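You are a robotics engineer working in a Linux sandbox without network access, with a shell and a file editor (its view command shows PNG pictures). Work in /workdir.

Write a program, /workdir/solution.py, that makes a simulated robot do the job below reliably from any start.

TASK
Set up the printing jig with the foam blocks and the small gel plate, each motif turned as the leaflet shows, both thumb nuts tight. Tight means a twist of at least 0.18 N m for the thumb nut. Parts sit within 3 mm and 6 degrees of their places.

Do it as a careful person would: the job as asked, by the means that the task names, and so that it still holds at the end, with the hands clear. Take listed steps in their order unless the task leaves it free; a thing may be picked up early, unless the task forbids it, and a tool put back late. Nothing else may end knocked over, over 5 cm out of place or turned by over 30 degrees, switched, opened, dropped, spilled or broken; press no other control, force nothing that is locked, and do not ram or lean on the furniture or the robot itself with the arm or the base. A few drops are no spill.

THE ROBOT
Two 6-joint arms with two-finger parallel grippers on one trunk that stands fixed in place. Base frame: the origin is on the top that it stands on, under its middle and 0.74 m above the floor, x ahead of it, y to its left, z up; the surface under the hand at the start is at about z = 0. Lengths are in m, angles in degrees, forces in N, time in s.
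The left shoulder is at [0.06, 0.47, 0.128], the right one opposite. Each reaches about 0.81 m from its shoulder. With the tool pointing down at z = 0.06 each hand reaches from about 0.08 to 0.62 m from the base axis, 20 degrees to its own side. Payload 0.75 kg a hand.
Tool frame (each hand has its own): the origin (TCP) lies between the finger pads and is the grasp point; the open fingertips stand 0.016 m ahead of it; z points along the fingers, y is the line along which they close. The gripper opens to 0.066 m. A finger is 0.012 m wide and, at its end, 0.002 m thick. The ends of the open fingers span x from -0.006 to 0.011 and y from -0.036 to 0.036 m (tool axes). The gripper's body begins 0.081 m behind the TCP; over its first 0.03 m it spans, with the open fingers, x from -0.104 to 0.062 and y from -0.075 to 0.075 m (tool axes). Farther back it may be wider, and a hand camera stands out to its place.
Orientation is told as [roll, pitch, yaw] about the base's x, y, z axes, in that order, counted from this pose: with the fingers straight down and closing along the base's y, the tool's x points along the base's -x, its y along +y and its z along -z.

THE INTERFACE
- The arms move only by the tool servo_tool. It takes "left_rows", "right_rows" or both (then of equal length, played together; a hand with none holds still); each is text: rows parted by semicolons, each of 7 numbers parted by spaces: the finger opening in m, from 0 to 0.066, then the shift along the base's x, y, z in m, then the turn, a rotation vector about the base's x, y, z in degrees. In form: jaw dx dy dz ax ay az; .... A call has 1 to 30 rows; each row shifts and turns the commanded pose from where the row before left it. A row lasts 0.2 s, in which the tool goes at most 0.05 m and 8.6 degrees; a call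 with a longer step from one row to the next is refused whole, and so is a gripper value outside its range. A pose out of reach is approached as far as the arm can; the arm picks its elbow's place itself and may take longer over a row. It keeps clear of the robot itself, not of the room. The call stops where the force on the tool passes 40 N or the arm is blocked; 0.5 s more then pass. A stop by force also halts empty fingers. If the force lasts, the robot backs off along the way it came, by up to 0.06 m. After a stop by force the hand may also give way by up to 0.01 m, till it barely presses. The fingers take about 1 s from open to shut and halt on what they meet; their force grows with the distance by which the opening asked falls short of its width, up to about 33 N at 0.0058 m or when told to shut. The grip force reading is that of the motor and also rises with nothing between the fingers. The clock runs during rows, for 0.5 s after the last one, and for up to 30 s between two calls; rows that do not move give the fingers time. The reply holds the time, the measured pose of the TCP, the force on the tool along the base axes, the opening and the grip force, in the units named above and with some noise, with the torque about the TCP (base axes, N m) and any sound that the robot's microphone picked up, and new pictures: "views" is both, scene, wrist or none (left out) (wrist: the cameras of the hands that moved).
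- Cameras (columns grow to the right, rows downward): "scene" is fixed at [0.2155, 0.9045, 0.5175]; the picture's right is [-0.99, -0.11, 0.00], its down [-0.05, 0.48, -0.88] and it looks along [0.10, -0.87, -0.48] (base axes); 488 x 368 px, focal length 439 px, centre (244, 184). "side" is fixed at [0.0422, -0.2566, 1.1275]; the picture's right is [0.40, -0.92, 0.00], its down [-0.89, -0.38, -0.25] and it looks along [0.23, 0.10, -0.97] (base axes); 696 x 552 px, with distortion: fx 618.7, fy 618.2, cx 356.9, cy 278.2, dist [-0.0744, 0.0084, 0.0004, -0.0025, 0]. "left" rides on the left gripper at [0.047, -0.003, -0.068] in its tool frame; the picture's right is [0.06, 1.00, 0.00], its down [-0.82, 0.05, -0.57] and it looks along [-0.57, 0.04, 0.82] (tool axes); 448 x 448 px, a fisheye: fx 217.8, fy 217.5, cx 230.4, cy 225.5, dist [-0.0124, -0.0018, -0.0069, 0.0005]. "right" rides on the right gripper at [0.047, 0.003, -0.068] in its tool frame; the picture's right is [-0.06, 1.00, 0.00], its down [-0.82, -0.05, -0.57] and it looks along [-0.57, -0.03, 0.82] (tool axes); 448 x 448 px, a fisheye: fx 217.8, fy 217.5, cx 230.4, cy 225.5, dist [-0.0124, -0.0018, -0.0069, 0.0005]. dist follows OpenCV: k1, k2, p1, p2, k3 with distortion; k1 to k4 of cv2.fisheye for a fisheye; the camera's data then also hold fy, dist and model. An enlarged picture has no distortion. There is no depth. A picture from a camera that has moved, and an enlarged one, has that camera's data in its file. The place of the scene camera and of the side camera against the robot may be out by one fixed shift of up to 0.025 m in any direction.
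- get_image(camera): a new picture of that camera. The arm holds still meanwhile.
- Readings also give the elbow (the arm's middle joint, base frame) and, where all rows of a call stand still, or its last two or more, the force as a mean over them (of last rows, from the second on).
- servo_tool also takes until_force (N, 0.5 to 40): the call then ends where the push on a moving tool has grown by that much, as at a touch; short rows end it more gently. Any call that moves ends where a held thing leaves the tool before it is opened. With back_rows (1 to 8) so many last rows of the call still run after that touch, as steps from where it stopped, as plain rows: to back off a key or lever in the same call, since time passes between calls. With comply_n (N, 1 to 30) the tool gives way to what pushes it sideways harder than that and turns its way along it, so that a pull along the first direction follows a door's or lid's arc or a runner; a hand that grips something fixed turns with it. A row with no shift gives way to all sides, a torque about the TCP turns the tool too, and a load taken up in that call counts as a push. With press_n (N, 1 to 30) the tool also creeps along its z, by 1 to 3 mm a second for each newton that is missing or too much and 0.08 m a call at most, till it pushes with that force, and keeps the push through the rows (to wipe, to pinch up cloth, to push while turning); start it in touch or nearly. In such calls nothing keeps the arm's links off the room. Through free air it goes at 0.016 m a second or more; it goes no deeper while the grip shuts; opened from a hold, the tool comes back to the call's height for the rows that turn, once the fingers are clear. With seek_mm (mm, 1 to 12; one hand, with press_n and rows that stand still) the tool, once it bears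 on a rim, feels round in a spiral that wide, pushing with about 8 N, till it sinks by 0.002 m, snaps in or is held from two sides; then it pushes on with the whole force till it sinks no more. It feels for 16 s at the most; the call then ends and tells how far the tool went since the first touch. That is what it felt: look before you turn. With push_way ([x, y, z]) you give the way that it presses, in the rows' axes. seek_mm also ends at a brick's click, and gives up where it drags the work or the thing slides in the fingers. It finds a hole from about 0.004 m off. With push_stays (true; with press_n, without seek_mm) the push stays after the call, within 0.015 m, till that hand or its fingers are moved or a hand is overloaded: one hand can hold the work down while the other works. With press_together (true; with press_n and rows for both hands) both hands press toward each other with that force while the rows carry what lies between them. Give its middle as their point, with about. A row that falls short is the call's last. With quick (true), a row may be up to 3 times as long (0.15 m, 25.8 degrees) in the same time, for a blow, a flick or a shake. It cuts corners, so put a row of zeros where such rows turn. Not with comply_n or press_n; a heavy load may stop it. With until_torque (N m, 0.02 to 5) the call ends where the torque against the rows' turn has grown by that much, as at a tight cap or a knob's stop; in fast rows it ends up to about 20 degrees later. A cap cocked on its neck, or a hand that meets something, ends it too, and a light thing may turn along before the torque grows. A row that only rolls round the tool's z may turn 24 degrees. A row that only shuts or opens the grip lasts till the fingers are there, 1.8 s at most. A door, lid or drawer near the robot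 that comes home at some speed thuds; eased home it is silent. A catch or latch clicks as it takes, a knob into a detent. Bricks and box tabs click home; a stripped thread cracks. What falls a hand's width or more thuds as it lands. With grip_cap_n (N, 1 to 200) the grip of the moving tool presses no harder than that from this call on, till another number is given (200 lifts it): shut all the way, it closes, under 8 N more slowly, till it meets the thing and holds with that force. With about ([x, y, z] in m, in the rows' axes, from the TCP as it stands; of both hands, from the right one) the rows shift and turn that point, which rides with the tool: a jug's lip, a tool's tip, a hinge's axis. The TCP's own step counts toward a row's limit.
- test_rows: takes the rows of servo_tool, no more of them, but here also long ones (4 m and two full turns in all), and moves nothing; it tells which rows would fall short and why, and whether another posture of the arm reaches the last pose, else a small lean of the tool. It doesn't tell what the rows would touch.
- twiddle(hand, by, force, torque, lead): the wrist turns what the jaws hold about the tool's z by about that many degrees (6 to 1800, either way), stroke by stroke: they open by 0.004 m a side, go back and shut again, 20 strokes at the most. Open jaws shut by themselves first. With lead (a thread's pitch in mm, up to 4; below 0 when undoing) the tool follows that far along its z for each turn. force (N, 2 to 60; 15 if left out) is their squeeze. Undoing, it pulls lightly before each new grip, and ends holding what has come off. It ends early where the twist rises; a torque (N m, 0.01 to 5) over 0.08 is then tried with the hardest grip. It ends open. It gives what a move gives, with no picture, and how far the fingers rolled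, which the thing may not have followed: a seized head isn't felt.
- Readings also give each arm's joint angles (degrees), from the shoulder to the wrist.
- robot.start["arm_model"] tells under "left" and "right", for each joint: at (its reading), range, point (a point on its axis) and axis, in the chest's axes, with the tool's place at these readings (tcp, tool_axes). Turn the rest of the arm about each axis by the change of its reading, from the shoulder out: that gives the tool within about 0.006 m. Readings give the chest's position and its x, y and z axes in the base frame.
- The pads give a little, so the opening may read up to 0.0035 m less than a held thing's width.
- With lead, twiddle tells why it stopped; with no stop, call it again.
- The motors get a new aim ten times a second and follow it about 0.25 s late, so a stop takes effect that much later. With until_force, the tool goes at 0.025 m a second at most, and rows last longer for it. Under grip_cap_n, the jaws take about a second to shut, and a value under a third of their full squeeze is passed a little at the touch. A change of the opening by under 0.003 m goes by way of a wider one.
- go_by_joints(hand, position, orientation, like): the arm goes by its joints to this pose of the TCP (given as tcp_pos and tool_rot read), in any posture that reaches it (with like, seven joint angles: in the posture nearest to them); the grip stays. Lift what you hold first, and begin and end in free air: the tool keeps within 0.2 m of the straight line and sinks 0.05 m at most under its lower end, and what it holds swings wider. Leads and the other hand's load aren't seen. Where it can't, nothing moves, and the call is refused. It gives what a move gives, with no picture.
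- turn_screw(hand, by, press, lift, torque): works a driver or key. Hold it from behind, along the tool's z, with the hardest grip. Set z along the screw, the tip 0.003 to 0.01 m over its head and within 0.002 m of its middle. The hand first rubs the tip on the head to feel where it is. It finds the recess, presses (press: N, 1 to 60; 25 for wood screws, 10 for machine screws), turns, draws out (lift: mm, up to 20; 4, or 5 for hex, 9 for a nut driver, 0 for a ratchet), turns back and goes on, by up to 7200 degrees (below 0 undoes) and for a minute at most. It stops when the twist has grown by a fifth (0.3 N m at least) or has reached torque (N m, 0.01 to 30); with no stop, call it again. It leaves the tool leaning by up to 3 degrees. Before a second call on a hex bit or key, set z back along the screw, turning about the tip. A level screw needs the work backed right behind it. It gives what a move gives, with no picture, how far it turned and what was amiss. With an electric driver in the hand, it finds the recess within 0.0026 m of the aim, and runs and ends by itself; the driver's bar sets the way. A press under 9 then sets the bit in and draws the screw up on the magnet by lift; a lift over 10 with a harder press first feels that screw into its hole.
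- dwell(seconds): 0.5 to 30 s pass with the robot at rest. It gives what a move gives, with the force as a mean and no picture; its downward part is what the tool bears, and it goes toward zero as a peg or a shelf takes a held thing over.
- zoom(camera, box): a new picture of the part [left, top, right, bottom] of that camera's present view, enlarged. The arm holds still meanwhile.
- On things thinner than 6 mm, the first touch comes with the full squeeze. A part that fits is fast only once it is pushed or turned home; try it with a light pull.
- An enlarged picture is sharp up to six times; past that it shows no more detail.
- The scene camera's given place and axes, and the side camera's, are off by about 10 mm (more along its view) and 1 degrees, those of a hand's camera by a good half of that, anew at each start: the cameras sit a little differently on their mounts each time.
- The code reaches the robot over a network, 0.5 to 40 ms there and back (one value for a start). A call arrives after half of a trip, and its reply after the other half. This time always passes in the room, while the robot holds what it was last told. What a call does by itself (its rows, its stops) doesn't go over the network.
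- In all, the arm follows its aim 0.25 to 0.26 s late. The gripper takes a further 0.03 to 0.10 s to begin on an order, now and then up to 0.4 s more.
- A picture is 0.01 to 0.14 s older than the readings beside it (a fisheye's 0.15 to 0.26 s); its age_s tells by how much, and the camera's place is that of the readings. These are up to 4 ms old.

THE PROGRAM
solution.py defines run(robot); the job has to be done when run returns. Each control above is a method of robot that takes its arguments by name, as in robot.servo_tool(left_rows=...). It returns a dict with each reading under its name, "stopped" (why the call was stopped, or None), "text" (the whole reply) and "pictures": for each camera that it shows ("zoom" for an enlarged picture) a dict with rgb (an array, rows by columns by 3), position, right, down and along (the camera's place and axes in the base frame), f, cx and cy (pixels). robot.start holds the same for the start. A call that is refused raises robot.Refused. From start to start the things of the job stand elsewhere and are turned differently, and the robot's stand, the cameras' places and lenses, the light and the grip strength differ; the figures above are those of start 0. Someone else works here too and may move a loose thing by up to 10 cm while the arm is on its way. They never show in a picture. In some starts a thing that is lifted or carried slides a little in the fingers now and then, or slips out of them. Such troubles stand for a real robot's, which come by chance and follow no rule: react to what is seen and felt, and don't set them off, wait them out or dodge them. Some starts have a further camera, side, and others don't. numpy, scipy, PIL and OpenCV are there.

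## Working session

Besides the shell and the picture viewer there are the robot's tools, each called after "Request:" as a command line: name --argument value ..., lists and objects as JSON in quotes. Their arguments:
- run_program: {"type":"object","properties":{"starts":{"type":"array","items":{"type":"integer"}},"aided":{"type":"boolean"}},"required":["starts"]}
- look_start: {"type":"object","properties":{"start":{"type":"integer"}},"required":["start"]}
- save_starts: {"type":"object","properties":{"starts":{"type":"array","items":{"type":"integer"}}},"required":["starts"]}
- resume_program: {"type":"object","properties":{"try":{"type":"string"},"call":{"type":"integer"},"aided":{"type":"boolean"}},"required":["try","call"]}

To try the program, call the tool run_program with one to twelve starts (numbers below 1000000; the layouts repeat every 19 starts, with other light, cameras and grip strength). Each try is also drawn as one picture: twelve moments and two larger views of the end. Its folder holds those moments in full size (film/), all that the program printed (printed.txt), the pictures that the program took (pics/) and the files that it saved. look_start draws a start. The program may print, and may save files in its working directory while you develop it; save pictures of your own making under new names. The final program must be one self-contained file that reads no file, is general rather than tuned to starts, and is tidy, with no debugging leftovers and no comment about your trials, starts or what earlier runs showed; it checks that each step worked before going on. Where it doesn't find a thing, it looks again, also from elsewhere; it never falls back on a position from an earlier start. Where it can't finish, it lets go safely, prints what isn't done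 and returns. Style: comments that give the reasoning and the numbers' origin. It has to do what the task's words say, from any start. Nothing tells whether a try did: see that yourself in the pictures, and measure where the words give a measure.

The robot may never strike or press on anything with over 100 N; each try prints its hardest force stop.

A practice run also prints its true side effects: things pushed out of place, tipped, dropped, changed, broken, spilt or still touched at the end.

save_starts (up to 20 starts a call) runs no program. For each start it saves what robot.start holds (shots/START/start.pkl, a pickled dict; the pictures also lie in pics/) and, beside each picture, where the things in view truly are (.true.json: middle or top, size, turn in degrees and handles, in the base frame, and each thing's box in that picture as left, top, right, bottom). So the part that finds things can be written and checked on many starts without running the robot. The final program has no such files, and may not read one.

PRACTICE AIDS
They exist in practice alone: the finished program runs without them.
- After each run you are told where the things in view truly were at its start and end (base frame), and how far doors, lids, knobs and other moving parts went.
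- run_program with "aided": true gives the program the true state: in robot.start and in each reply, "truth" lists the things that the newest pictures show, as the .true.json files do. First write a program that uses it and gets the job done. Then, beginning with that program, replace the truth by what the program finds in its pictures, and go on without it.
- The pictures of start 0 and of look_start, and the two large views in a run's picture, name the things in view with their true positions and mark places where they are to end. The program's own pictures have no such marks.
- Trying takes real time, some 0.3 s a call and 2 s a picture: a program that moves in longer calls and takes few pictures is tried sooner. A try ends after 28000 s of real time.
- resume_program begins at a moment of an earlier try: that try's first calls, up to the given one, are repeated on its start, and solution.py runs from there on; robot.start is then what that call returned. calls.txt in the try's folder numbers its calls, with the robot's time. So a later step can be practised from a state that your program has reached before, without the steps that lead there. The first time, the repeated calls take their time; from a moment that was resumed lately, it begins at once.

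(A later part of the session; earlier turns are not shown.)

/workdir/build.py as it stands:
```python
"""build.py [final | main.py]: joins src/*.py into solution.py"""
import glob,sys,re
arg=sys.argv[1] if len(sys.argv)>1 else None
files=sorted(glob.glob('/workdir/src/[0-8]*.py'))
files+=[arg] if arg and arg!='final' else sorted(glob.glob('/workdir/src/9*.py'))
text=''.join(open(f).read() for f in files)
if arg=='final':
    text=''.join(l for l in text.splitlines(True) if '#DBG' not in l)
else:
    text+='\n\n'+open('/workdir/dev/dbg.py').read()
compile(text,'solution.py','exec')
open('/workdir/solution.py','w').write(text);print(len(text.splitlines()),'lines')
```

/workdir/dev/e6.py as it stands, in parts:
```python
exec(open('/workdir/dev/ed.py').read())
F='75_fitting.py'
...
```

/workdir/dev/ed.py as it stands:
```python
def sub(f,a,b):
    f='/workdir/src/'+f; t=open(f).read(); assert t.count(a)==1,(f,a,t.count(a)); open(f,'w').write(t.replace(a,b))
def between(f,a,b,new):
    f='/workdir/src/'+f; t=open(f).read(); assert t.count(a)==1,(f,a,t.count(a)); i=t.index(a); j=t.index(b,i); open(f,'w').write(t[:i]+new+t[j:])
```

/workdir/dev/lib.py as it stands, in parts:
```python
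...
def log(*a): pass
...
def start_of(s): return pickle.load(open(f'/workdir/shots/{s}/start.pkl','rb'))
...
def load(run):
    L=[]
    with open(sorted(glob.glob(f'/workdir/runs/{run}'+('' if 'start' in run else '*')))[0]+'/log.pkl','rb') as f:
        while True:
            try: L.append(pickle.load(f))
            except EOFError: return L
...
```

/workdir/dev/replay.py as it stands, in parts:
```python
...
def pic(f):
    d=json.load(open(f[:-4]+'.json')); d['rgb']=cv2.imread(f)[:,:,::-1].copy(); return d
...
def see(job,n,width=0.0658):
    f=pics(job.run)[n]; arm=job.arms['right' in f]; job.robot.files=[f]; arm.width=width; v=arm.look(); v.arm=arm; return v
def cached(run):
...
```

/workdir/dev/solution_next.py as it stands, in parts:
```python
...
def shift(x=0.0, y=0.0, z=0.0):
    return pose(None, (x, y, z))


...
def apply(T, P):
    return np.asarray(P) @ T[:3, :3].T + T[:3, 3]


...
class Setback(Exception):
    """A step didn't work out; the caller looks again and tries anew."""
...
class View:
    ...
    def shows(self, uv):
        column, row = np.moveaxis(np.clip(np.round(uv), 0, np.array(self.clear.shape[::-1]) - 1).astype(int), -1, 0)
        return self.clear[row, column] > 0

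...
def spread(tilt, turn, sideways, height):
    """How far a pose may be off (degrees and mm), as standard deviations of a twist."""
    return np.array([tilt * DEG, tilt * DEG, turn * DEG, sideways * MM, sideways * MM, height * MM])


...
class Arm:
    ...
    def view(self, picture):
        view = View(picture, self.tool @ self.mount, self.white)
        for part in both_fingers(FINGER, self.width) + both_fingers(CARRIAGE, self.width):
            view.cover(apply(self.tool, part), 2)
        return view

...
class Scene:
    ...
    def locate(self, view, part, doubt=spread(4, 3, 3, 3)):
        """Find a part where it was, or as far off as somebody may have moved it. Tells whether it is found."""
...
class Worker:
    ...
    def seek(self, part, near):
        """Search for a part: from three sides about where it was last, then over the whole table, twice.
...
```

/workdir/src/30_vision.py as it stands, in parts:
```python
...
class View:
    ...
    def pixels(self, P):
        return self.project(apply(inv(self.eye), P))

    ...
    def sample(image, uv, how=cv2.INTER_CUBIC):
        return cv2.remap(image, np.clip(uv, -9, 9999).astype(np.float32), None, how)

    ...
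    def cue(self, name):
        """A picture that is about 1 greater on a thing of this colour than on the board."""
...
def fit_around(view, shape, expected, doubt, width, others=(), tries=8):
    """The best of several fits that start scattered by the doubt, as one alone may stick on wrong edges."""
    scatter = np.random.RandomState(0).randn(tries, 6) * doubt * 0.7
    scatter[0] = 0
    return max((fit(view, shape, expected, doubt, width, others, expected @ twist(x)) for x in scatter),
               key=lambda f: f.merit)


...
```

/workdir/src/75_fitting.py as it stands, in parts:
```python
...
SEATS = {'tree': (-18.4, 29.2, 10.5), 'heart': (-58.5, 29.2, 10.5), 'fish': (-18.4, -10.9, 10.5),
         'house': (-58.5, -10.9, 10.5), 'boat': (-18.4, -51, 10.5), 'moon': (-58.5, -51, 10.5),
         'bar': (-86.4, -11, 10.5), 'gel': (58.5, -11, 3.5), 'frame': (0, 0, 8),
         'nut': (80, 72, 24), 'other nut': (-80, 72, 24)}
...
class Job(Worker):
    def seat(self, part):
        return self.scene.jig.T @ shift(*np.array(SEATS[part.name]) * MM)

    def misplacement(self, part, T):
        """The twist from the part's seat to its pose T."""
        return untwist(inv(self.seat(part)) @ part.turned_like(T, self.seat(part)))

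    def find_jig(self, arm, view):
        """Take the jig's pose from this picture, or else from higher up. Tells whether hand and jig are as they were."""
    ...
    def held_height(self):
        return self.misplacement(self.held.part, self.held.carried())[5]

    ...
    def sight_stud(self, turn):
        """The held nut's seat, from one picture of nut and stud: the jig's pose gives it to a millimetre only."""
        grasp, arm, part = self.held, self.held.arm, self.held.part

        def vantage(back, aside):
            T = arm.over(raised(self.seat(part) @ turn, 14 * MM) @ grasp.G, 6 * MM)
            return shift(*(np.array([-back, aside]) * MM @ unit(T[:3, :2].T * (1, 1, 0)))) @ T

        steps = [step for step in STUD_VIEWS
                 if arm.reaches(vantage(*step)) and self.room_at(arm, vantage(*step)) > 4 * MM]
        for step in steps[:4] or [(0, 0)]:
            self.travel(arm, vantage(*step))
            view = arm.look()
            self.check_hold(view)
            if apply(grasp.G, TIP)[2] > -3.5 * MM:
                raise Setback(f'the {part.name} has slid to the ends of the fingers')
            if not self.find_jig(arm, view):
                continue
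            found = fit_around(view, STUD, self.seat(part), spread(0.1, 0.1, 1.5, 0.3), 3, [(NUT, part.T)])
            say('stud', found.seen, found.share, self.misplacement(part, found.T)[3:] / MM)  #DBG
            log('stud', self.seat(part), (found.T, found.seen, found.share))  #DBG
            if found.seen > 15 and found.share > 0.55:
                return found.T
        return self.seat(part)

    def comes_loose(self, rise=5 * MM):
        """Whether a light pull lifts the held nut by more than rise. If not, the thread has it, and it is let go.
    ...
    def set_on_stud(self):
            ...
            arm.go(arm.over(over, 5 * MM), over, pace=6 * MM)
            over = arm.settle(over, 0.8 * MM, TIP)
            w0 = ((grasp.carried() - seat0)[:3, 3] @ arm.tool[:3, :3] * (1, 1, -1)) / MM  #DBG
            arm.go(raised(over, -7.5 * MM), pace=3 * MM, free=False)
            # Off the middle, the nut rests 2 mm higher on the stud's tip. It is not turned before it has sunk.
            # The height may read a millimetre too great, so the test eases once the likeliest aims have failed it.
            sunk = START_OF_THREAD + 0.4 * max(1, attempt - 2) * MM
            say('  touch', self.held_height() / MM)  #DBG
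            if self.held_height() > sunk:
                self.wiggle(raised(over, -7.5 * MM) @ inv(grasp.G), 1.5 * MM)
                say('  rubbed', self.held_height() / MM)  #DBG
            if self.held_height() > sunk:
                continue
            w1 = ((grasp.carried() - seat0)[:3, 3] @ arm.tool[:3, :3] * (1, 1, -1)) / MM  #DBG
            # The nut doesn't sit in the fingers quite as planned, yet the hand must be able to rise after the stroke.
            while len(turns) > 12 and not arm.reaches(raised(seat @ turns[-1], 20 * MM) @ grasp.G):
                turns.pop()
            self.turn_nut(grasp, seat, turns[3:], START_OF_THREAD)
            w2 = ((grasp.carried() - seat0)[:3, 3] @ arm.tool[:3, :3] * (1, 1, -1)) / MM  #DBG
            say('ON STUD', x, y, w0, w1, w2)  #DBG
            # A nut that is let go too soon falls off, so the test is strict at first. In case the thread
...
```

View /workdir/dev/s.png

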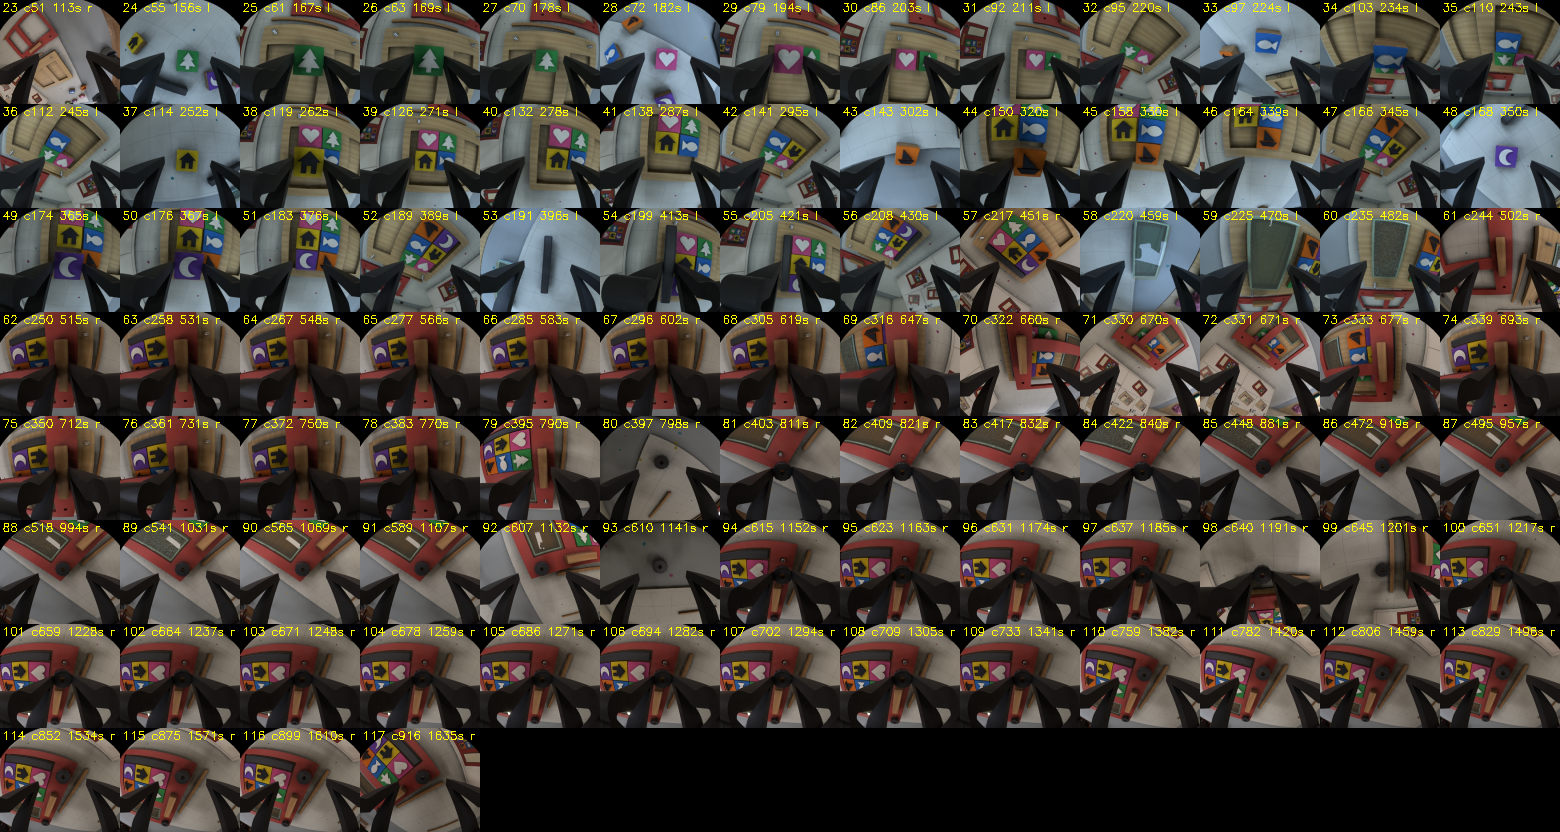

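View /workdir/dev/s2.png

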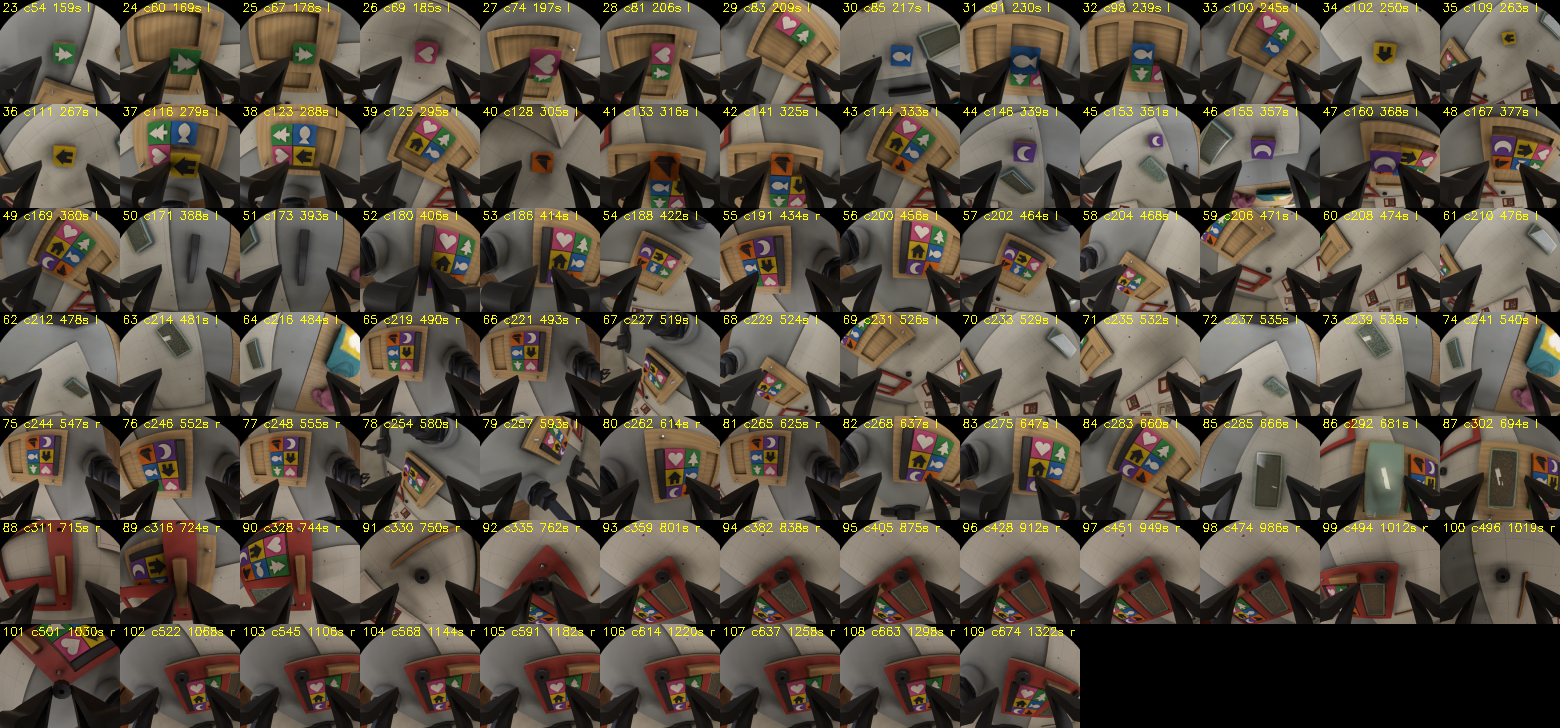

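```bash
cd /workdir && cp -r src src_old_066 && grep -n "def floating" -A22 src/60_scene.py; grep -n "def locate" -A32 src/60_scene.py | grep -v DBG; grep -n "def bed" -A42 src/75_fitting.py | grep -v DBG; grep -n "def seek" -A36 src/70_moves.py | grep -v DBG
python3 - <<'EOF'
import glob,os,cv2,numpy as np
F=sorted((f for f in glob.glob('/workdir/runs/066_start161/pics/*.png') if not os.path.basename(f).startswith('000')),key=lambda f:int(os.path.basename(f).split('_')[0]))
ims=[]
for k in (53,54,55,56,57,65,76,80,82,83):
    im=cv2.resize(cv2.imread(F[k])[20:280,90:350],(390,390),interpolation=cv2.INTER_CUBIC); im=(255*(im/255.)**.7).astype(np.uint8)
    cv2.putText(im,f'{k} {os.path.basename(F[k])}',(2,14),0,.5,(0,255,255)); ims.append(im)
cv2.imwrite('dev/s.png',np.vstack([np.hstack(ims[:5]),np.hstack(ims[5:])]))
EOF
```

```text
67:    def floating(self, part, T):
68-        """How far a part at T would hang over what is below it, or sink into that."""
69-        return abs(self.room(foot(apply(T, part.hull))[None], part))
70-
71-    def arm_room(self, arm, T, opening, *but):
72-        """The room that an arm has at a tool pose. Besides the hand, the upper arm's end may come
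73-        close to the right wall, and the forearm's back to the robot's pole."""
74-        q = joints_at(arm.hand, T)
75-        upper_end = SHOULDER[arm.hand] + rz(q[0]) @ ry(q[1]) @ (0, 0, UPPER_ARM[2])
76-        forearm = np.linspace(chain(arm.hand, q)[0], apply(T, (0, 0, -HAND)), 7)
77-        hand = apply(T, np.vstack(both_fingers(FINGER_POINTS, opening) + [HAND_POINTS]))
78-        return self.room(np.vstack([hand, upper_end - (0, 0.055, 0), forearm - (0.035, 0, 0)]), *but)
79-
80-    def put(self, part, T):
81-        """Note a part's pose; what sits in the jig goes along with it."""
82-        if part is self.jig and part.T is not None:
83-            for other in self.fitted:
84-                other.T = other.T if other.T is None else T @ inv(part.T) @ other.T
85-        part.T = T
86-
87-    def lock(self):
88-        """From now on the fitted parts count as parts of the jig, and so help to find it."""
89-        jig = self.jig
97:    def locate(self, view, part, doubt=spread(4, 3, 3, 3)):
98-        """Find a part where it was, or as far off as somebody may have moved it. Tells whether it is found."""
99-        others = self.others(part)
100-        found = part.refine(view, part.T, doubt, others)
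101-        # A nut in shadow on the grey table shows poorly, but bare ground bears out less than 0.4 of its edges.
102-        believed = found.share > (0.48 if part.name in NUTS else part.good) and found.seen > min(0.4 * part.whole, 45)
103-        fits = [found] if believed and not part.mistaken(view, found.T, others) else []
104-        if not fits or found.share < part.good + 0.08 or part.name in (*NUTS, 'bar'):  # these may have tumbled
106-            fits += part.search(view, around(part.T, 0.13), others, self.grounds(part, part.T[:2, 3]))
107-        found = max(fits, key=lambda f: f.merit * (1 - 15 * self.floating(part, f.T)), default=None)
109-        if found:
110-            self.put(part, found.T)
111-        return found is not None
112-
113-    def review(self, view, part):
114-        """See what lies close to a part now; it may have been moved there from up to 0.1 m away."""
115-        for other in self.parts.values():
116-            near = part.size + other.size + 0.02
117-            if other not in [part, self.jig] + self.fitted and (
118-                    other.T is None or np.linalg.norm((other.T - part.T)[:2, 3]) < near + 0.11):
119-                for found in other.search(view, around(part.T, near), self.others(other), count=1):
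120-                    if found.share > other.good + 0.1:
122-                        other.T = found.T
197:    def bed(self, part):
198-        """Check that a part sits in its place, and help it in if it nearly does. Tells whether it sits."""
199-        for attempt in range(4):
200-            arm = self.busy[0]
201-            if attempt:
202-                self.lift(arm, 20 * MM, OPEN)
203-            view = arm.look()
204-            found = self.scene.locate(view, part)
205-            if part.name != 'frame':  # which hides the jig
206-                self.find_jig(arm, view)
207-            if not found:
208-                self.seek(part, part.T[:2, 3])
209-            below = min(0, self.misplacement(part, part.T)[5])
210-            if found:  # it can't lie below its seat: the picture has then misjudged how far away it is
211-                ray = part.T[:3, 3] - view.eye[:3, 3]
212-                part.T = shift(*(-below * ray / min(ray[2], -0.6 * np.linalg.norm(ray)))) @ part.T
213-            off = self.misplacement(part, part.T)
215-            aside, high, tilt = np.abs(off[3:5]).max(), off[5], np.linalg.norm(off[:2])
216-            rise = np.array([-off[1], off[0]])  # its slope, toward the side that is up
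217-            # A block that rides on the pocket's rim (at 13 degrees) has also moved that way, and can be pushed back.
218-            # One that tilts as much in its place, and so stands high, is wedged; pushing makes that worse.
219-            riding = off[3:5] @ rise > 2 * MM * tilt
220-            wedged = part.name in BLOCKS and high > 2 * MM and tilt > (19 if riding else 10) * DEG
221-            too_high = high > (22 if part.name == 'bar' else 16) * MM  # the sunken bar's height is hard to see
222-            if wedged or too_high or aside > nudge_range(part) or abs(off[2]) > 15 * DEG or tilt > 35 * DEG:
223-                return False
224-            # Blocks and the frame show their poses well; with one stud in its hole, the frame would tilt by 2.5 degrees.
225-            level = tilt < (4 if part.name in BLOCKS else 1.4) * DEG and abs(off[2]) < 4 * DEG
226-            if part.name not in ('bar', 'gel') and level and aside < 2.5 * MM and high < 3 * MM:
227-                return True
228-            # The others fill their places, so for them the height tells all.
229-            if aside < (2.5 if part.name in BLOCKS else 6) * MM and abs(off[2]) < 4 * DEG:
230-                high = self.press_home(part)
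231-                if high < 2.2 * MM:
232-                    return high > -3.5 * MM  # else the finger met nothing
233-            if part.name == 'frame':  # it hangs on the studs, or lies beside them
234-                return False
235-            # Push from the side that stands out or rides up.
236-            lean = off[3:5] + 20 * MM * rise
237-            self.nudge(part, np.eye(3)[np.abs(lean).argmax()] * np.sign(lean[np.abs(lean).argmax()]))
238-        return False
239-
148:    def seek(self, part, near):
149-        """Search for a part: from three sides about where it was last, then over the whole table, twice.
150-
151-        Returns the picture that shows it."""
152-        nearest = min(self.arms,
153-                      key=lambda arm: np.linalg.norm(SHOULDER[arm.hand][:2] - near) - 0.15 * (arm in self.busy))
154-        places = sorted(((arm, xy) for arm in self.arms for xy in SURVEY[arm.hand]),
155-                        key=lambda p: (p[0] is not nearest, np.linalg.norm(p[1] - near)))
156-        looks = [(nearest, near, roll) for roll in (0, 90, -90)] + [(*p, roll) for roll in (0, 110) for p in places]
157-        # The jig's dark side can pass for a nut, and a rail for a tumbled block. Such a sighting is seldom worth over
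158-        # 0.3, and a true one from close by 0.4 or more; so the search goes on past a doubtful one. Large parts are
159-        # seen from farther away, and are hard to mistake.
160-        enough, found = 0.38 - 2 * part.size, []
161-        for arm, xy, roll in looks:
162-            with suppress(Setback):
163-                view = self.look_at(arm, (*xy, 0.02), max(0.14, 1.4 * part.size), roll)
164-                found += self.sightings(view, part, self.scene.grounds(part, np.array(xy)))
166-            if any(worth > enough for worth, _, _ in found):
167-                break
168-        if not found:
169-            raise Lost(f'the {part.name} is not to be found')
170-        return self.believe(part, found)
171-
172-    def rake(self, part):
173-        """Rake a part into the open, and find it there."""
174-        arm, start, end = plan_raking(self.scene, self.arms, part)
175-        self.use(arm)
176-        self.travel(arm, raised(start, HOVER), 0)
177-        arm.go(raised(start, -RAKE_DEPTH), raised(end, -RAKE_DEPTH), pace=4 * MM, free=False)
179-        self.lift(arm, HOVER)
180-        part.absent.append(part.T[:3, 3])
181-        self.seek(part, apply(end, TIP)[:2])
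182-
183-    def pick(self, part, goal, way):
184-        """Grip a part so that it can be brought to its goal, or nearer. Returns the rest of the plan."""
```

View /workdir/dev/s.png

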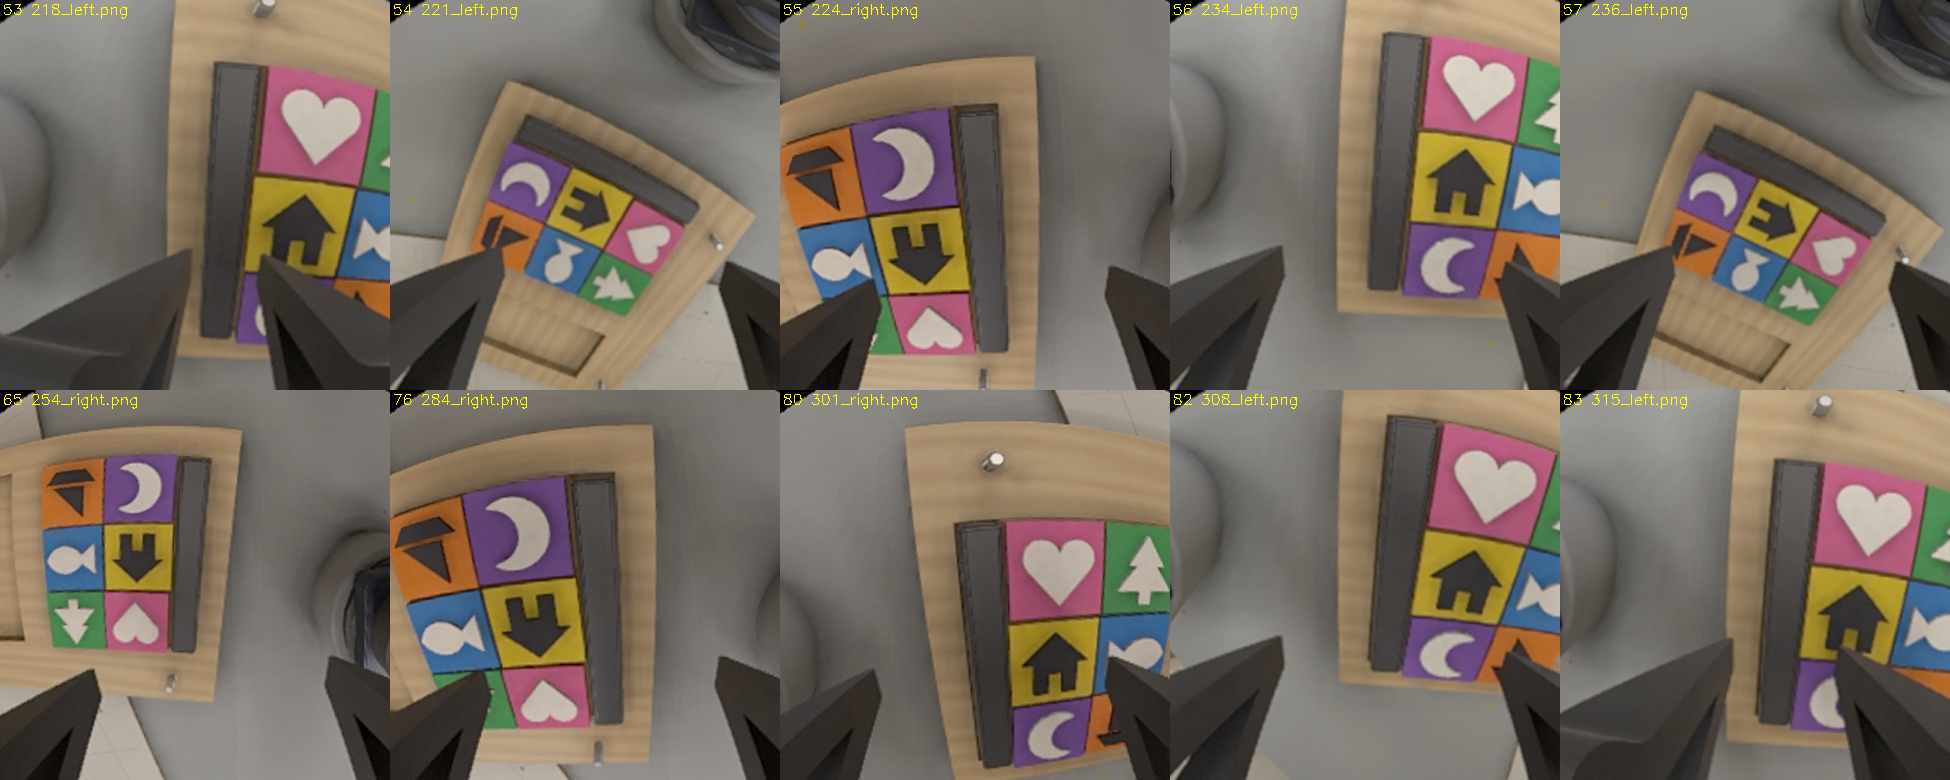

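```bash
cd /workdir; grep -v DBG src/30_vision.py | sed -n 1,75p; grep -n "BAR" src/*.py | cut -c1-200; sed -n 1,48p src/20_shapes.py | grep -v DBG; grep -n "def press_home" -A12 src/75_fitting.py; cat dev/dbg.py | head -50
```

```text
# ---------------------------------------------------------------- seeing

# The parts' colours as chroma (see View): measured against the white board, so that light and cast drop out.
COLOURS = {
    'heart': (.13, -.13, 0), 'tree': (-.12, .16, -.05), 'house': (.16, .08, -.23), 'fish': (-.19, -.03, .22),
    'moon': (-.02, -.12, .15), 'boat': (.24, -.03, -.21), 'wood': (.07, 0, -.07), 'frame': (.18, -.09, -.09),
    'brass': (.14, .04, -.18),
}
GREEN = np.float32([0, 1, 0.14]) / 0.018  # 1 on the gel plate; 0 on the board and on the bluish table

# Corners of one finger in the tool frame, y counted outward from its pad (mm, from the hand's own pictures).
FINGER = np.array([(8.8, 1.7, 13.7), (19, 24.9, -38.4), (8.4, -0.3, 13.2), (-0.9, -0.2, 13.9), (-26.8, 7, -56),
                   (24.4, 25.8, -44.5), (24.3, 26.3, -57.7), (-18.7, 7.7, -72.5), (20.1, 5, -41.6)]) * MM
CARRIAGE = np.array([(x, y, z) for x in (-24, 25) for y in (14, 75) for z in (-41, -75)]) * MM


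def both_fingers(P, opening):
    return [(P + (0, opening / 2, 0)) * (1, side, 1) for side in (-1, 1)]


class Fingers:
    """The three edges of each finger that always stand out against the background, as a shape to be fitted."""
    cues = [('black', 1)]

    def __init__(self, opening):
        rows = []
        for corners, side in zip(both_fingers(FINGER, opening), (-1, 1)):
            for a, b, shares, out in ((0, 1, np.linspace(.04, .85, 20), (0, side, 0)),
                                      (2, 3, np.linspace(.2, .8, 6), (0, -side, 1)),
                                      (3, 4, np.linspace(.04, .9, 20), (0, -side, 0))):
                line = corners[b] - corners[a]
                rows += [np.r_[corners[a] + s * line, unit(line), out] for s in shares]
        self.lines = np.split(np.array(rows), 3, axis=1)

    def edges(self, eye):
        return (*self.lines, np.zeros(len(self.lines[0]), int))


class View:
    """One picture of a hand's camera, whose pose is eye. white is the board's colour in that camera."""

    def __init__(self, picture, eye, white):
        self.rgb, self.eye = picture['rgb'], eye
        self.focal = np.array([picture['f'], picture.get('fy', picture['f'])])
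        self.centre = np.array([picture['cx'], picture['cy']]) - 0.5  # OpenCV counts from the first pixel's middle
        self.fisheye = picture['dist'] if picture.get('model') == 'fisheye' else None
        self.clear = np.zeros(self.rgb.shape[:2], np.uint8)
        self.clear[3:-3, 3:-3] = 1
        if self.fisheye is not None:  # outside the lens's circle it is black, and the gripper's body fills its foot
            down, across = (np.indices(self.clear.shape).T - self.centre[::-1]).T / self.focal[0]
            self.clear[(np.hypot(across, down) > 1.02) | (down > 0.68)] = 0
        # The square root evens out the contrast of edges between light and shade.
        self.tone = cv2.GaussianBlur(np.sqrt(self.rgb.astype(np.float32) / 255), (0, 0), 0.6)
        balanced = self.tone ** 2 / np.float32(white)
        balanced /= max(np.percentile(balanced.min(2)[self.clear > 0], 90), 0.05)
        self.light = balanced.mean(2)
        self.chroma = (balanced - self.light[..., None]) / (3 * self.light[..., None] + 0.15)
        self.cues = {}

    def project(self, P):
        """The pixels of points given in the camera's frame."""
        xy, z = P[..., :2], P[..., 2:]
        if self.fisheye is None:
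            return self.focal * xy / np.maximum(z, MM) + self.centre
        r = np.linalg.norm(xy, axis=-1, keepdims=True) + 1e-12
        angle = np.minimum(np.arctan2(r, z), 1.45)  # the lens's polynomial holds no farther
        return self.focal * xy / r * angle * np.polyval([*self.fisheye[::-1], 1], angle ** 2) + self.centre

    def pixels(self, P):
        return self.project(apply(inv(self.eye), P))

    @staticmethod
    def sample(image, uv, how=cv2.INTER_CUBIC):
src/20_shapes.py:174:BAR = Shape([Prism(rectangle(-7.55, 7.55, -59, 59), -20, 0, 2.5, 'soot', uprights=True, radius=1.5)],
src/50_parts.py:120:             Part('bar', BAR, 'dark', halo(rectangle(-8, 8, -59, 59), 12, 24), 2.5, 180, (np.eye(3), ry(90 * DEG))),
src/65_plan.py:29:TUMBLED_BAR = [Handling(20, (4.5,), (90, 270), (8 * side, y, -10), roll=90 * side, cost=abs(y) / 2)
src/65_plan.py:169:    taking = {g: g.taking(part.T)[0] for g in all_grasps(scene, arms, part, TUMBLED_BAR) if (part.T @ g.G)[2, 2] < 0}

# ---------------------------------------------------------------- the parts
# Sizes are in mm, measured once from close pictures of the parts. Each part's frame has z up.
# The jig's has its origin in the middle of its top face, x to the small pocket, y to the studs.

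def rectangle(x0, x1, y0, y1):
    return [(x0, y0), (x1, y0), (x1, y1), (x0, y1)]


def circle(x, y, r, n=24):
    return [(x + r * np.cos(a), y + r * np.sin(a)) for a in np.arange(n) * 2 * np.pi / n]


def mirrored(half):
    """A whole outline from its right half, which runs upward and begins and ends on x = 0."""
    return half + [(-x, y) for x, y in half[-2:0:-1]]


def turned(outline):
    """An outline turned a quarter turn clockwise."""
    return [(y, -x) for x, y in outline]


class Prism:
    """An upright prism, or a hole of that form, as the edges that a camera would see of it.

    Without creases only its silhouette counts; radius is the rounding of its edges. cue names a
    quality of colour (see View.cue) that is greater inside the outline, or outside it if reverse."""

    def __init__(self, corners, bottom, top, step, cue=None, reverse=False, hole=False, creases=False,
                 foot=True, uprights=False, radius=0.0):
        self.corners = np.array(corners, float) * MM
        self.cue, self.sense = cue, -1 if reverse else 1
        self.bottom, self.top, self.radius = bottom * MM, top * MM, radius * MM
        self.hole, self.creases, self.foot, self.uprights = hole, creases, foot, uprights
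        sides = np.roll(self.corners, -1, 0) - self.corners
        counts = np.maximum(1, np.round(np.linalg.norm(sides, axis=1) / (step * MM))).astype(int)
        self.side = np.repeat(np.arange(len(sides)), counts)
        share = np.concatenate([(np.arange(n) + 0.5) / n for n in counts])
        self.xy = self.corners[self.side] + share[:, None] * sides[self.side]
        self.along = np.c_[unit(sides), np.zeros(len(sides))]
        self.normal = np.cross(self.along, UP) * (-1 if hole else 1)
        n = max(2, round((top - bottom) / step))
        self.levels = self.bottom + (self.top - self.bottom) * (np.arange(n) + 0.5) / n

    def moved(self, by):
        new = copy.copy(self)
        new.corners, new.xy = self.corners + by[:2], self.xy + by[:2]
97:    def press_home(self, part):
98-        """Press on a part's top. Returns by how much it stays too high."""
99-        points = (np.array(TOUCH_POINTS[part.name]) + SEATS[part.name]) * MM
100-        return max(self.poke(p - 6 * MM * UP)[2] - p[2] for p in points)
101-
102-    def nudge(self, part, side):
103-        """Push a part to its seat from one side, given as an axis of the jig."""
104-        half = np.abs(side) @ part.shape.high
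105-        edge = apply(inv(self.scene.jig.T) @ part.turned_like(part.T, self.seat(part)), half * side - 5 * MM * UP)
106-        end = np.array(SEATS[part.name]) * MM + half * side
107-        self.poke(edge + 10 * MM * side, np.r_[end[:2], edge[2]])
108-
109-    def wiggle(self, T, radius):
import pickle, traceback
LOG = []


def log(kind, *items):
    def pack(x):
        if isinstance(x, dict) and 'rgb' in x:
            return dict(x, rgb=cv2.imencode('.png', x['rgb'])[1])
        return x.copy() if isinstance(x, np.ndarray) else x
    with open('log.pkl', 'ab') as f:
        pickle.dump((kind, CLOCK[0], CLOCK[1]) + tuple(pack(x) for x in items), f)


def say(*items):
    with open('say.txt', 'a') as f, np.printoptions(suppress=True, precision=2, linewidth=200):
        print(f'[{CLOCK[1]} {CLOCK[0]:.0f}s p{CLOCK[2]}]', *[f'{x:.2f}' if isinstance(x, float) else x for x in items], file=f)


CLOCK = [0, 0, 0]


class Counted:
    def __init__(self, robot):
        self.robot, self.start, self.Refused = robot, robot.start, robot.Refused

    def __getattr__(self, name):
        def call(**kw):
            r = getattr(self.robot, name)(**kw)
            CLOCK[0], CLOCK[1], CLOCK[2] = r.get('clock', CLOCK[0]), CLOCK[1] + 1, CLOCK[2] + (name in ('get_image', 'zoom'))
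            if r.get('truth'):
                log('truth', r['truth'])
            return r
        return call


def state_of(job):
    keep = ('offsets', 'mount', 'white', 'told_mount', 'command', 'side', 'unsure', 'jaw', 'q', 'width')
    return dict(clock=list(CLOCK), arms=[{k: getattr(a, k) for k in keep} for a in job.arms], board=job.scene.board,
                parts={n: p.T for n, p in job.scene.parts.items()}, fitted=[p.name for p in job.scene.fitted],
                busy=[a.hand for a in job.busy])


def restore(robot, path):
    S = pickle.load(open(path, 'rb'))
    job = Job.__new__(Job)
    job.robot, job.scene, job.held, job.arms, job.source, job.chosen = robot, Scene(), None, [], None, None
    for hand, d in zip(('left', 'right'), S['arms']):
        a = Arm.__new__(Arm)
        a.robot, a.hand, a.roll_torques = robot, hand, [0.09] * 3
        a.__dict__.update(d)
```

```bash
cd /workdir && nproc; grep -v DBG src/30_vision.py | sed -n 75,112p; cat > /tmp/e.py <<'EOF'
exec(open('/workdir/dev/ed.py').read())
sub('75_fitting.py', """            if not self.find_jig(arm, view):
                continue
            found = fit_around(view, STUD""", """            steady = self.find_jig(arm, view)
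            if any(step) and np.linalg.norm(self.misplacement(part, part.T)[3:5]) < 4 * MM:
                raise Setback(f'the {part.name} has caught on its stud')  # for the jig has come along
            if not steady:
                continue
            found = fit_around(view, STUD""")
sub('75_fitting.py', """            if self.held_height() > sunk:
                continue
""", """            if self.held_height() > sunk:
                if self.comes_loose(2 * MM):
                    continue
                return  # the rubbing has started the thread
""")
sub('75_fitting.py', """    def bed(self, part):
""", '''    def fills_slot(self, bar, view):
        """Whether the bar's slot is black all along. Sunk there, the bar may show too little of its shape to be found."""
        uv = view.pixels(apply(self.seat(bar), np.outer(np.arange(-50, 51, 5), (0, MM, 0))))
        seen = view.sample(view.clear, uv, cv2.INTER_NEAREST) > 0
        return seen.mean() > 0.5 and np.mean(view.sample(view.cue('soot'), uv)[seen] > 0.5) > 0.9

    def bed(self, part):
''')
sub('75_fitting.py', """            if not found:
                self.seek(part, part.T[:2, 3])
            below""", """            if not found and not attempt and part.name == 'bar' and self.fills_slot(part, view):
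                part.T = self.seat(part)  # the finger will feel whether it is down
            elif not found:
                self.seek(part, part.T[:2, 3])
            below""")
EOF
python3 /tmp/e.py && python3 build.py final && python3 dev/lint.py; cat dev/lib.py | head -20
```

```text
2
    def sample(image, uv, how=cv2.INTER_CUBIC):
        return cv2.remap(image, np.clip(uv, -9, 9999).astype(np.float32), None, how)

    def shows(self, uv):
        column, row = np.moveaxis(np.clip(np.round(uv), 0, np.array(self.clear.shape[::-1]) - 1).astype(int), -1, 0)
        return self.clear[row, column] > 0

    def cover(self, corners, margin):
        """Leave out the part of the picture that a convex body with these corners takes up."""
        between = np.linspace(corners[:, None], corners[None], 6).reshape(-1, 3)
        hull = cv2.convexHull(np.clip(self.pixels(between), -5000, 5000).round().astype(np.int32))
        cv2.fillConvexPoly(self.clear, hull, 0)
        cv2.polylines(self.clear, [hull], True, 0, 2 * margin + 1)

    def cue(self, name):
        """A picture that is about 1 greater on a thing of this colour than on the board."""
        if name not in self.cues:
            if name in COLOURS:
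                colour = np.float32(COLOURS[name])
                self.cues[name] = self.chroma @ (colour / (colour @ colour))
            elif name == 'gel':
                self.cues[name] = 0.6 * np.minimum(self.chroma @ GREEN, 1)
            elif name == 'beech':  # the blocks' wood has a hue of 0.5 to 0.54 on this scale, the jig's 0.38 to 0.44
                red, green, blue = cv2.split(cv2.GaussianBlur(self.chroma, (0, 0), 0.8))
                hue = (red - green) / np.maximum(red - blue, 0.01)
                warmth = np.interp(red - blue, (0.05, 0.1, 0.24, 0.3), (0, 1, 1, 0))  # more is the orange sheet's
                self.cues[name] = np.float32(np.minimum(np.interp(hue, (0.42, 0.5, 0.6, 0.68), (0, 1, 1, 0)), warmth))
            elif name == 'soot':  # dark and colourless, unlike wood in a shadow
                self.cues[name] = -np.maximum(self.light / 0.6, np.linalg.norm(self.chroma, axis=2) / 0.16).clip(0, 1.2)
            elif name == 'black':  # blind to edges between things that are both lighter than the gripper
                self.cues[name] = -2 * np.minimum(self.tone.max(2), 0.6)
            else:
                self.cues[name] = -2 * self.tone.mean(2)
        return self.cues[name]

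    def edges_near(self, shape, T, reach, others):
        """For each point on the edges that the shape at T would show: how it moves across its edge in the
        picture with a small twist of the shape, and the places and weights of the picture's edges within reach."""
2091 lines
undefined []
unused names ['cues', '_']
unused defs ['__init__']
unused attrs []
local unused edges {'eye'}
long [(1823, 122)]
501                    else -np.log(view.light / 0.42 + 0.01) / 0.5)
517     marks are the pattern's outlines (mm), each with the evidence due in it; later ones cover earlier ones."""
913         light = np.log(view.sample(view.light, uv, cv2.INTER_LINEAR) + 0.05)
triple blank 0 lines 2091
import glob,pickle,sys,time,os
def log(*a): pass
for _f in sorted(glob.glob('/workdir/src/[1-8]*.py')): exec(compile(open(_f).read(),_f,'exec'))
np.set_printoptions(suppress=True,precision=2,linewidth=190)
sys.path.insert(0,'/workdir/dev')
from sheet import sheet
TRUTH=pickle.load(open('/workdir/dev/truth.pkl','rb'))
class Fake:
    def __init__(s,start): s.start=start
def start_of(s): return pickle.load(open(f'/workdir/shots/{s}/start.pkl','rb'))
def canvas(v,sc=2,mask=True):
    im=v.rgb[:,:,::-1].copy()
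    if mask: im[v.clear==0]=im[v.clear==0]//2+np.uint8([60,0,0])
    return cv2.resize(im,None,fx=sc,fy=sc,interpolation=cv2.INTER_CUBIC)
def draw(im,v,shape,T,col=(0,255,0)):
    sc=im.shape[0]/v.rgb.shape[0]
    P=shape.edges((inv(T)@v.eye)[:3,3])[0]
    for u in v.pixels(apply(T,P)):
        if np.all(np.abs(u)<3000): cv2.circle(im,tuple(int(a) for a in np.round(((u+0.5)*sc-0.5)*8)),6,col,-1,cv2.LINE_AA,3)
    return im
```

```bash
cd /workdir && grep -n "log(" src/*.py | cut -c1-200; cat > /tmp/t.py <<'EOF'
exec(open('/workdir/dev/lib.py').read())
def entries(run):
    with open(f'{run}/log.pkl','rb') as f:
        while True:
            try: yield pickle.load(f)
            except EOFError: return
E=list(entries('/workdir/runs/059_start128'))
for e in E[60:90]: print(e[:3],[type(x).__name__ if not isinstance(x,str) else x for x in e[3:]])
EOF
python3 /tmp/t.py; grep -n "def view" -A14 src/40_arm.py; grep -n "def look" -A14 src/40_arm.py
```

```text
src/30_vision.py:192:                   else -np.log(view.light / 0.42 + 0.01) / 0.5)
src/40_arm.py:149:            log('rows', self.hand, len(rows), self.command, self.tool, self.width, reply['stopped'])  #DBG
src/40_arm.py:219:        log('drift', untwist(inv(tool_at(self.hand, q0)) @ tool_at(self.hand, self.q)))  #DBG
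src/40_arm.py:220:        log('picture', self.hand, picture, self.q, self.width, self.offsets, self.mount, self.white)  #DBG
src/50_parts.py:90:            log('search', self.name, fits[-1].T, fits[-1].seen, fits[-1].share)  #DBG
src/50_parts.py:149:        light = np.log(view.sample(view.light, uv, cv2.INTER_LINEAR) + 0.05)
src/55_calib.py:33:    log('calibration', x, misfits(x))  #DBG
src/60_scene.py:108:        log('locate', part.name, part.T, found and (found.T, found.seen, found.share))  #DBG
src/70_moves.py:256:        log('hold', part.name, grasp.carried(), (found.T, found.seen, found.share))  #DBG
src/75_fitting.py:287:            log('stud', self.seat(part), (found.T, found.seen, found.share))  #DBG
src/75_fitting.py:375:        log('locate', part.name, part.T, (found.T, found.seen, found.share))  #DBG
('search', 59.5, 28) ['jig', 'ndarray', 'int', 'float64']
('calibration', 59.5, 28) ['ndarray', 'ndarray']
('rows', 63.8, 29) ['right', 'int', 'ndarray', 'ndarray', 'float', 'NoneType']
('drift', 63.8, 30) ['ndarray']
('picture', 63.8, 30) ['right', 'dict', 'ndarray', 'float', 'ndarray', 'ndarray', 'ndarray']
('search', 63.8, 30) ['jig', 'ndarray', 'int', 'float64']
('calibration', 63.8, 30) ['ndarray', 'ndarray']
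('rows', 69.6, 31) ['right', 'int', 'ndarray', 'ndarray', 'float', 'NoneType']
('drift', 69.6, 32) ['ndarray']
('picture', 69.6, 32) ['right', 'dict', 'ndarray', 'float', 'ndarray', 'ndarray', 'ndarray']
('search', 69.6, 32) ['jig', 'ndarray', 'int', 'float64']
('calibration', 69.6, 32) ['ndarray', 'ndarray']
('rows', 74.4, 33) ['right', 'int', 'ndarray', 'ndarray', 'float', 'NoneType']
('drift', 74.4, 34) ['ndarray']
('picture', 74.4, 34) ['right', 'dict', 'ndarray', 'float', 'ndarray', 'ndarray', 'ndarray']
('search', 74.4, 34) ['jig', 'ndarray', 'int', 'float64']
('calibration', 74.4, 34) ['ndarray', 'ndarray']
('rows', 78.8, 35) ['right', 'int', 'ndarray', 'ndarray', 'float', 'NoneType']
('drift', 78.8, 36) ['ndarray']
('picture', 78.8, 36) ['right', 'dict', 'ndarray', 'float', 'ndarray', 'ndarray', 'ndarray']
('search', 78.8, 36) ['jig', 'ndarray', 'int', 'float64']
('calibration', 78.8, 36) ['ndarray', 'ndarray']
('rows', 85.6, 37) ['right', 'int', 'ndarray', 'ndarray', 'float', 'NoneType']
('drift', 85.6, 38) ['ndarray']
('picture', 85.6, 38) ['right', 'dict', 'ndarray', 'float', 'ndarray', 'ndarray', 'ndarray']
('search', 85.6, 38) ['jig', 'ndarray', 'int', 'float64']
('calibration', 85.6, 38) ['ndarray', 'ndarray']
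('rows', 88.9, 39) ['right', 'int', 'ndarray', 'ndarray', 'float', 'NoneType']
('drift', 88.9, 40) ['ndarray']
('picture', 88.9, 40) ['right', 'dict', 'ndarray', 'float', 'ndarray', 'ndarray', 'ndarray']
209:    def view(self, picture):
210-        view = View(picture, self.tool @ self.mount, self.white)
211-        for part in both_fingers(FINGER, self.width) + both_fingers(CARRIAGE, self.width):
212-            view.cover(apply(self.tool, part), 2)
213-        return view
214-
215-    def look(self):
216-        picture = self.picture = self.robot.get_image(camera=self.hand)['pictures'][self.hand]
217-        q0 = self.q  #DBG
218-        self.q = joints_at(self.hand, told_eye(picture) @ inv(self.told_mount))
219-        log('drift', untwist(inv(tool_at(self.hand, q0)) @ tool_at(self.hand, self.q)))  #DBG
220-        log('picture', self.hand, picture, self.q, self.width, self.offsets, self.mount, self.white)  #DBG
221-        return self.view(picture)
222-
223-    def find_mount(self, picture):
215:    def look(self):
216-        picture = self.picture = self.robot.get_image(camera=self.hand)['pictures'][self.hand]
217-        q0 = self.q  #DBG
218-        self.q = joints_at(self.hand, told_eye(picture) @ inv(self.told_mount))
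219-        log('drift', untwist(inv(tool_at(self.hand, q0)) @ tool_at(self.hand, self.q)))  #DBG
220-        log('picture', self.hand, picture, self.q, self.width, self.offsets, self.mount, self.white)  #DBG
221-        return self.view(picture)
222-
223-    def find_mount(self, picture):
224-        """Find where the camera sits on the hand, from where the fingers show in its picture."""
225-        view = View(picture, np.eye(4), self.white)
226-        found = fit_around(view, Fingers(self.width), inv(MOUNT[self.hand]), spread(1, 1, 6, 6), 8, tries=16)
227-        self.mount = inv(found.T)
228-        return found.share
```

```bash
cd /workdir && cat > /tmp/e.py <<'EOF'
exec(open('/workdir/dev/ed.py').read())
sub('75_fitting.py', '''        """Whether the bar's slot is black all along. Sunk there, the bar may show too little of its shape to be found."""
        uv = view.pixels(apply(self.seat(bar), np.outer(np.arange(-50, 51, 5), (0, MM, 0))))
        seen = view.sample(view.clear, uv, cv2.INTER_NEAREST) > 0
        return seen.mean() > 0.5 and np.mean(view.sample(view.cue('soot'), uv)[seen] > 0.5) > 0.9
''', '''        """Whether the bar's slot is black all along. Sunk there, it may show too little of its shape to be found."""
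        uv = view.pixels(apply(self.seat(bar), np.outer(np.arange(-50, 51, 5), (0, MM, 0))))[None]
        soot = view.sample(view.cue('soot'), uv)[view.shows(uv)]
        return len(soot) > 10 and np.percentile(soot, 15) > -0.5
''')
EOF
python3 /tmp/e.py; cat > /tmp/t.py <<'EOF'
exec(open('/workdir/dev/lib.py').read())
def entries(run):
    with open(f'{run}/log.pkl','rb') as f:
        while True:
            try: yield pickle.load(f)
            except EOFError: return
for run in sorted(glob.glob('/workdir/runs/059_start*')):
    out=[]; last=None
    for e in entries(run):
        if e[0]=='picture': P=e; last=None
        if e[0]=='locate' and e[3]!='jig': last=e[3]+('' if e[5] else '?')
        if e[0]=='locate' and e[3]=='jig' and e[5] and last and last.strip('?') in ('heart','house','moon','bar'):
            a=Arm.__new__(Arm); a.hand,pic,a.q,a.width,a.offsets,a.mount,a.white=P[3:]
            v=a.view(dict(pic,rgb=cv2.imdecode(pic['rgb'],1)))
            uv=v.pixels(apply(e[5][0]@shift(*np.array(SEATS['bar'])*MM), np.outer(np.arange(-50, 51, 5), (0, MM, 0))))[None]
            s=v.sample(v.cue('soot'),uv)[v.shows(uv)]
            out.append(f'{last} {len(s)} {np.percentile(s,15) if len(s) else 0:.2f}')
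    print(run[-3:],' | '.join(out))
EOF
cat > /tmp/t2.py <<'EOF'
exec(open('/workdir/dev/replay.py').read())
try: start_of(161)
except Exception as e: print(e)
job=cached('066_start161')
for n in (218,234,308,315):
    v=see(job,n,0.03 if n in (218,315) else 0.0658)
    ok=job.scene.locate(v,job.scene.jig,spread(0.7,1,2.5,1.5))
    uv=v.pixels(apply(job.seat(job.scene.parts['bar']), np.outer(np.arange(-50, 51, 5), (0, MM, 0))))[None]
    s=v.sample(v.cue('soot'),uv)[v.shows(uv)]
    print(n,ok,len(s),np.percentile(s,15),job.fills_slot(job.scene.parts['bar'],v))
EOF
python3 /tmp/t2.py > /tmp/t2.out 2>&1 & python3 /tmp/t.py; wait; tail -8 /tmp/t2.out
```

```text
128 heart 21 -1.20 | house 21 -0.97 | moon 21 -0.79 | bar 21 -0.59
129 heart 21 -1.18 | house 21 -0.81 | moon 21 -0.78 | bar 21 -0.53
130 heart 9 -1.13 | house 12 -1.13 | moon 21 -0.81 | bar 21 -0.55
131 heart 21 -0.89 | house 21 -0.78 | moon 21 -0.94 | bar 21 -0.53
132 heart 9 -1.13 | house 12 -1.20 | moon 21 -0.79 | bar 21 -0.61
133 heart 21 -0.80 | heart 21 -0.72 | house 21 -1.21 | moon 21 -0.94 | bar 21 -0.76
134 heart 21 -1.20 | house 21 -0.75 | moon 21 -0.89 | bar 21 -0.57
135 heart 21 -0.85 | heart 21 -0.94 | house 14 -0.76 | moon 20 -0.75 | bar 21 -0.77
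136 heart 9 -0.92 | house 14 -0.88 | moon 21 -0.90 | bar 21 -0.48
137 heart 9 -0.83 | house 21 -1.12 | moon 21 -0.93 | bar 21 -0.86
138 heart 9 -1.18 | house 12 -1.19 | moon 8 -1.21 | bar 21 -0.60
139 heart 9 -1.12 | house 12 -1.19 | moon 21 -0.78 | bar 21 -0.52
Traceback (most recent call last):
  File "/tmp/t2.py", line 4, in <module>
    job=cached('066_start161')
  File "<string>", line 25, in cached
  File "<string>", line 19, in job_of
  File "<string>", line 12, in __init__
  File "<string>", line 10, in start_of
FileNotFoundError: [Errno 2] No such file or directory: '/workdir/shots/161/start.pkl'
```

Request:
save_starts --starts '[161]'

```text
shots/161: start.pkl, pics/000_scene.true.json, pics/000_right.true.json, pics/000_left.true.json, pics/000_side.true.json
```

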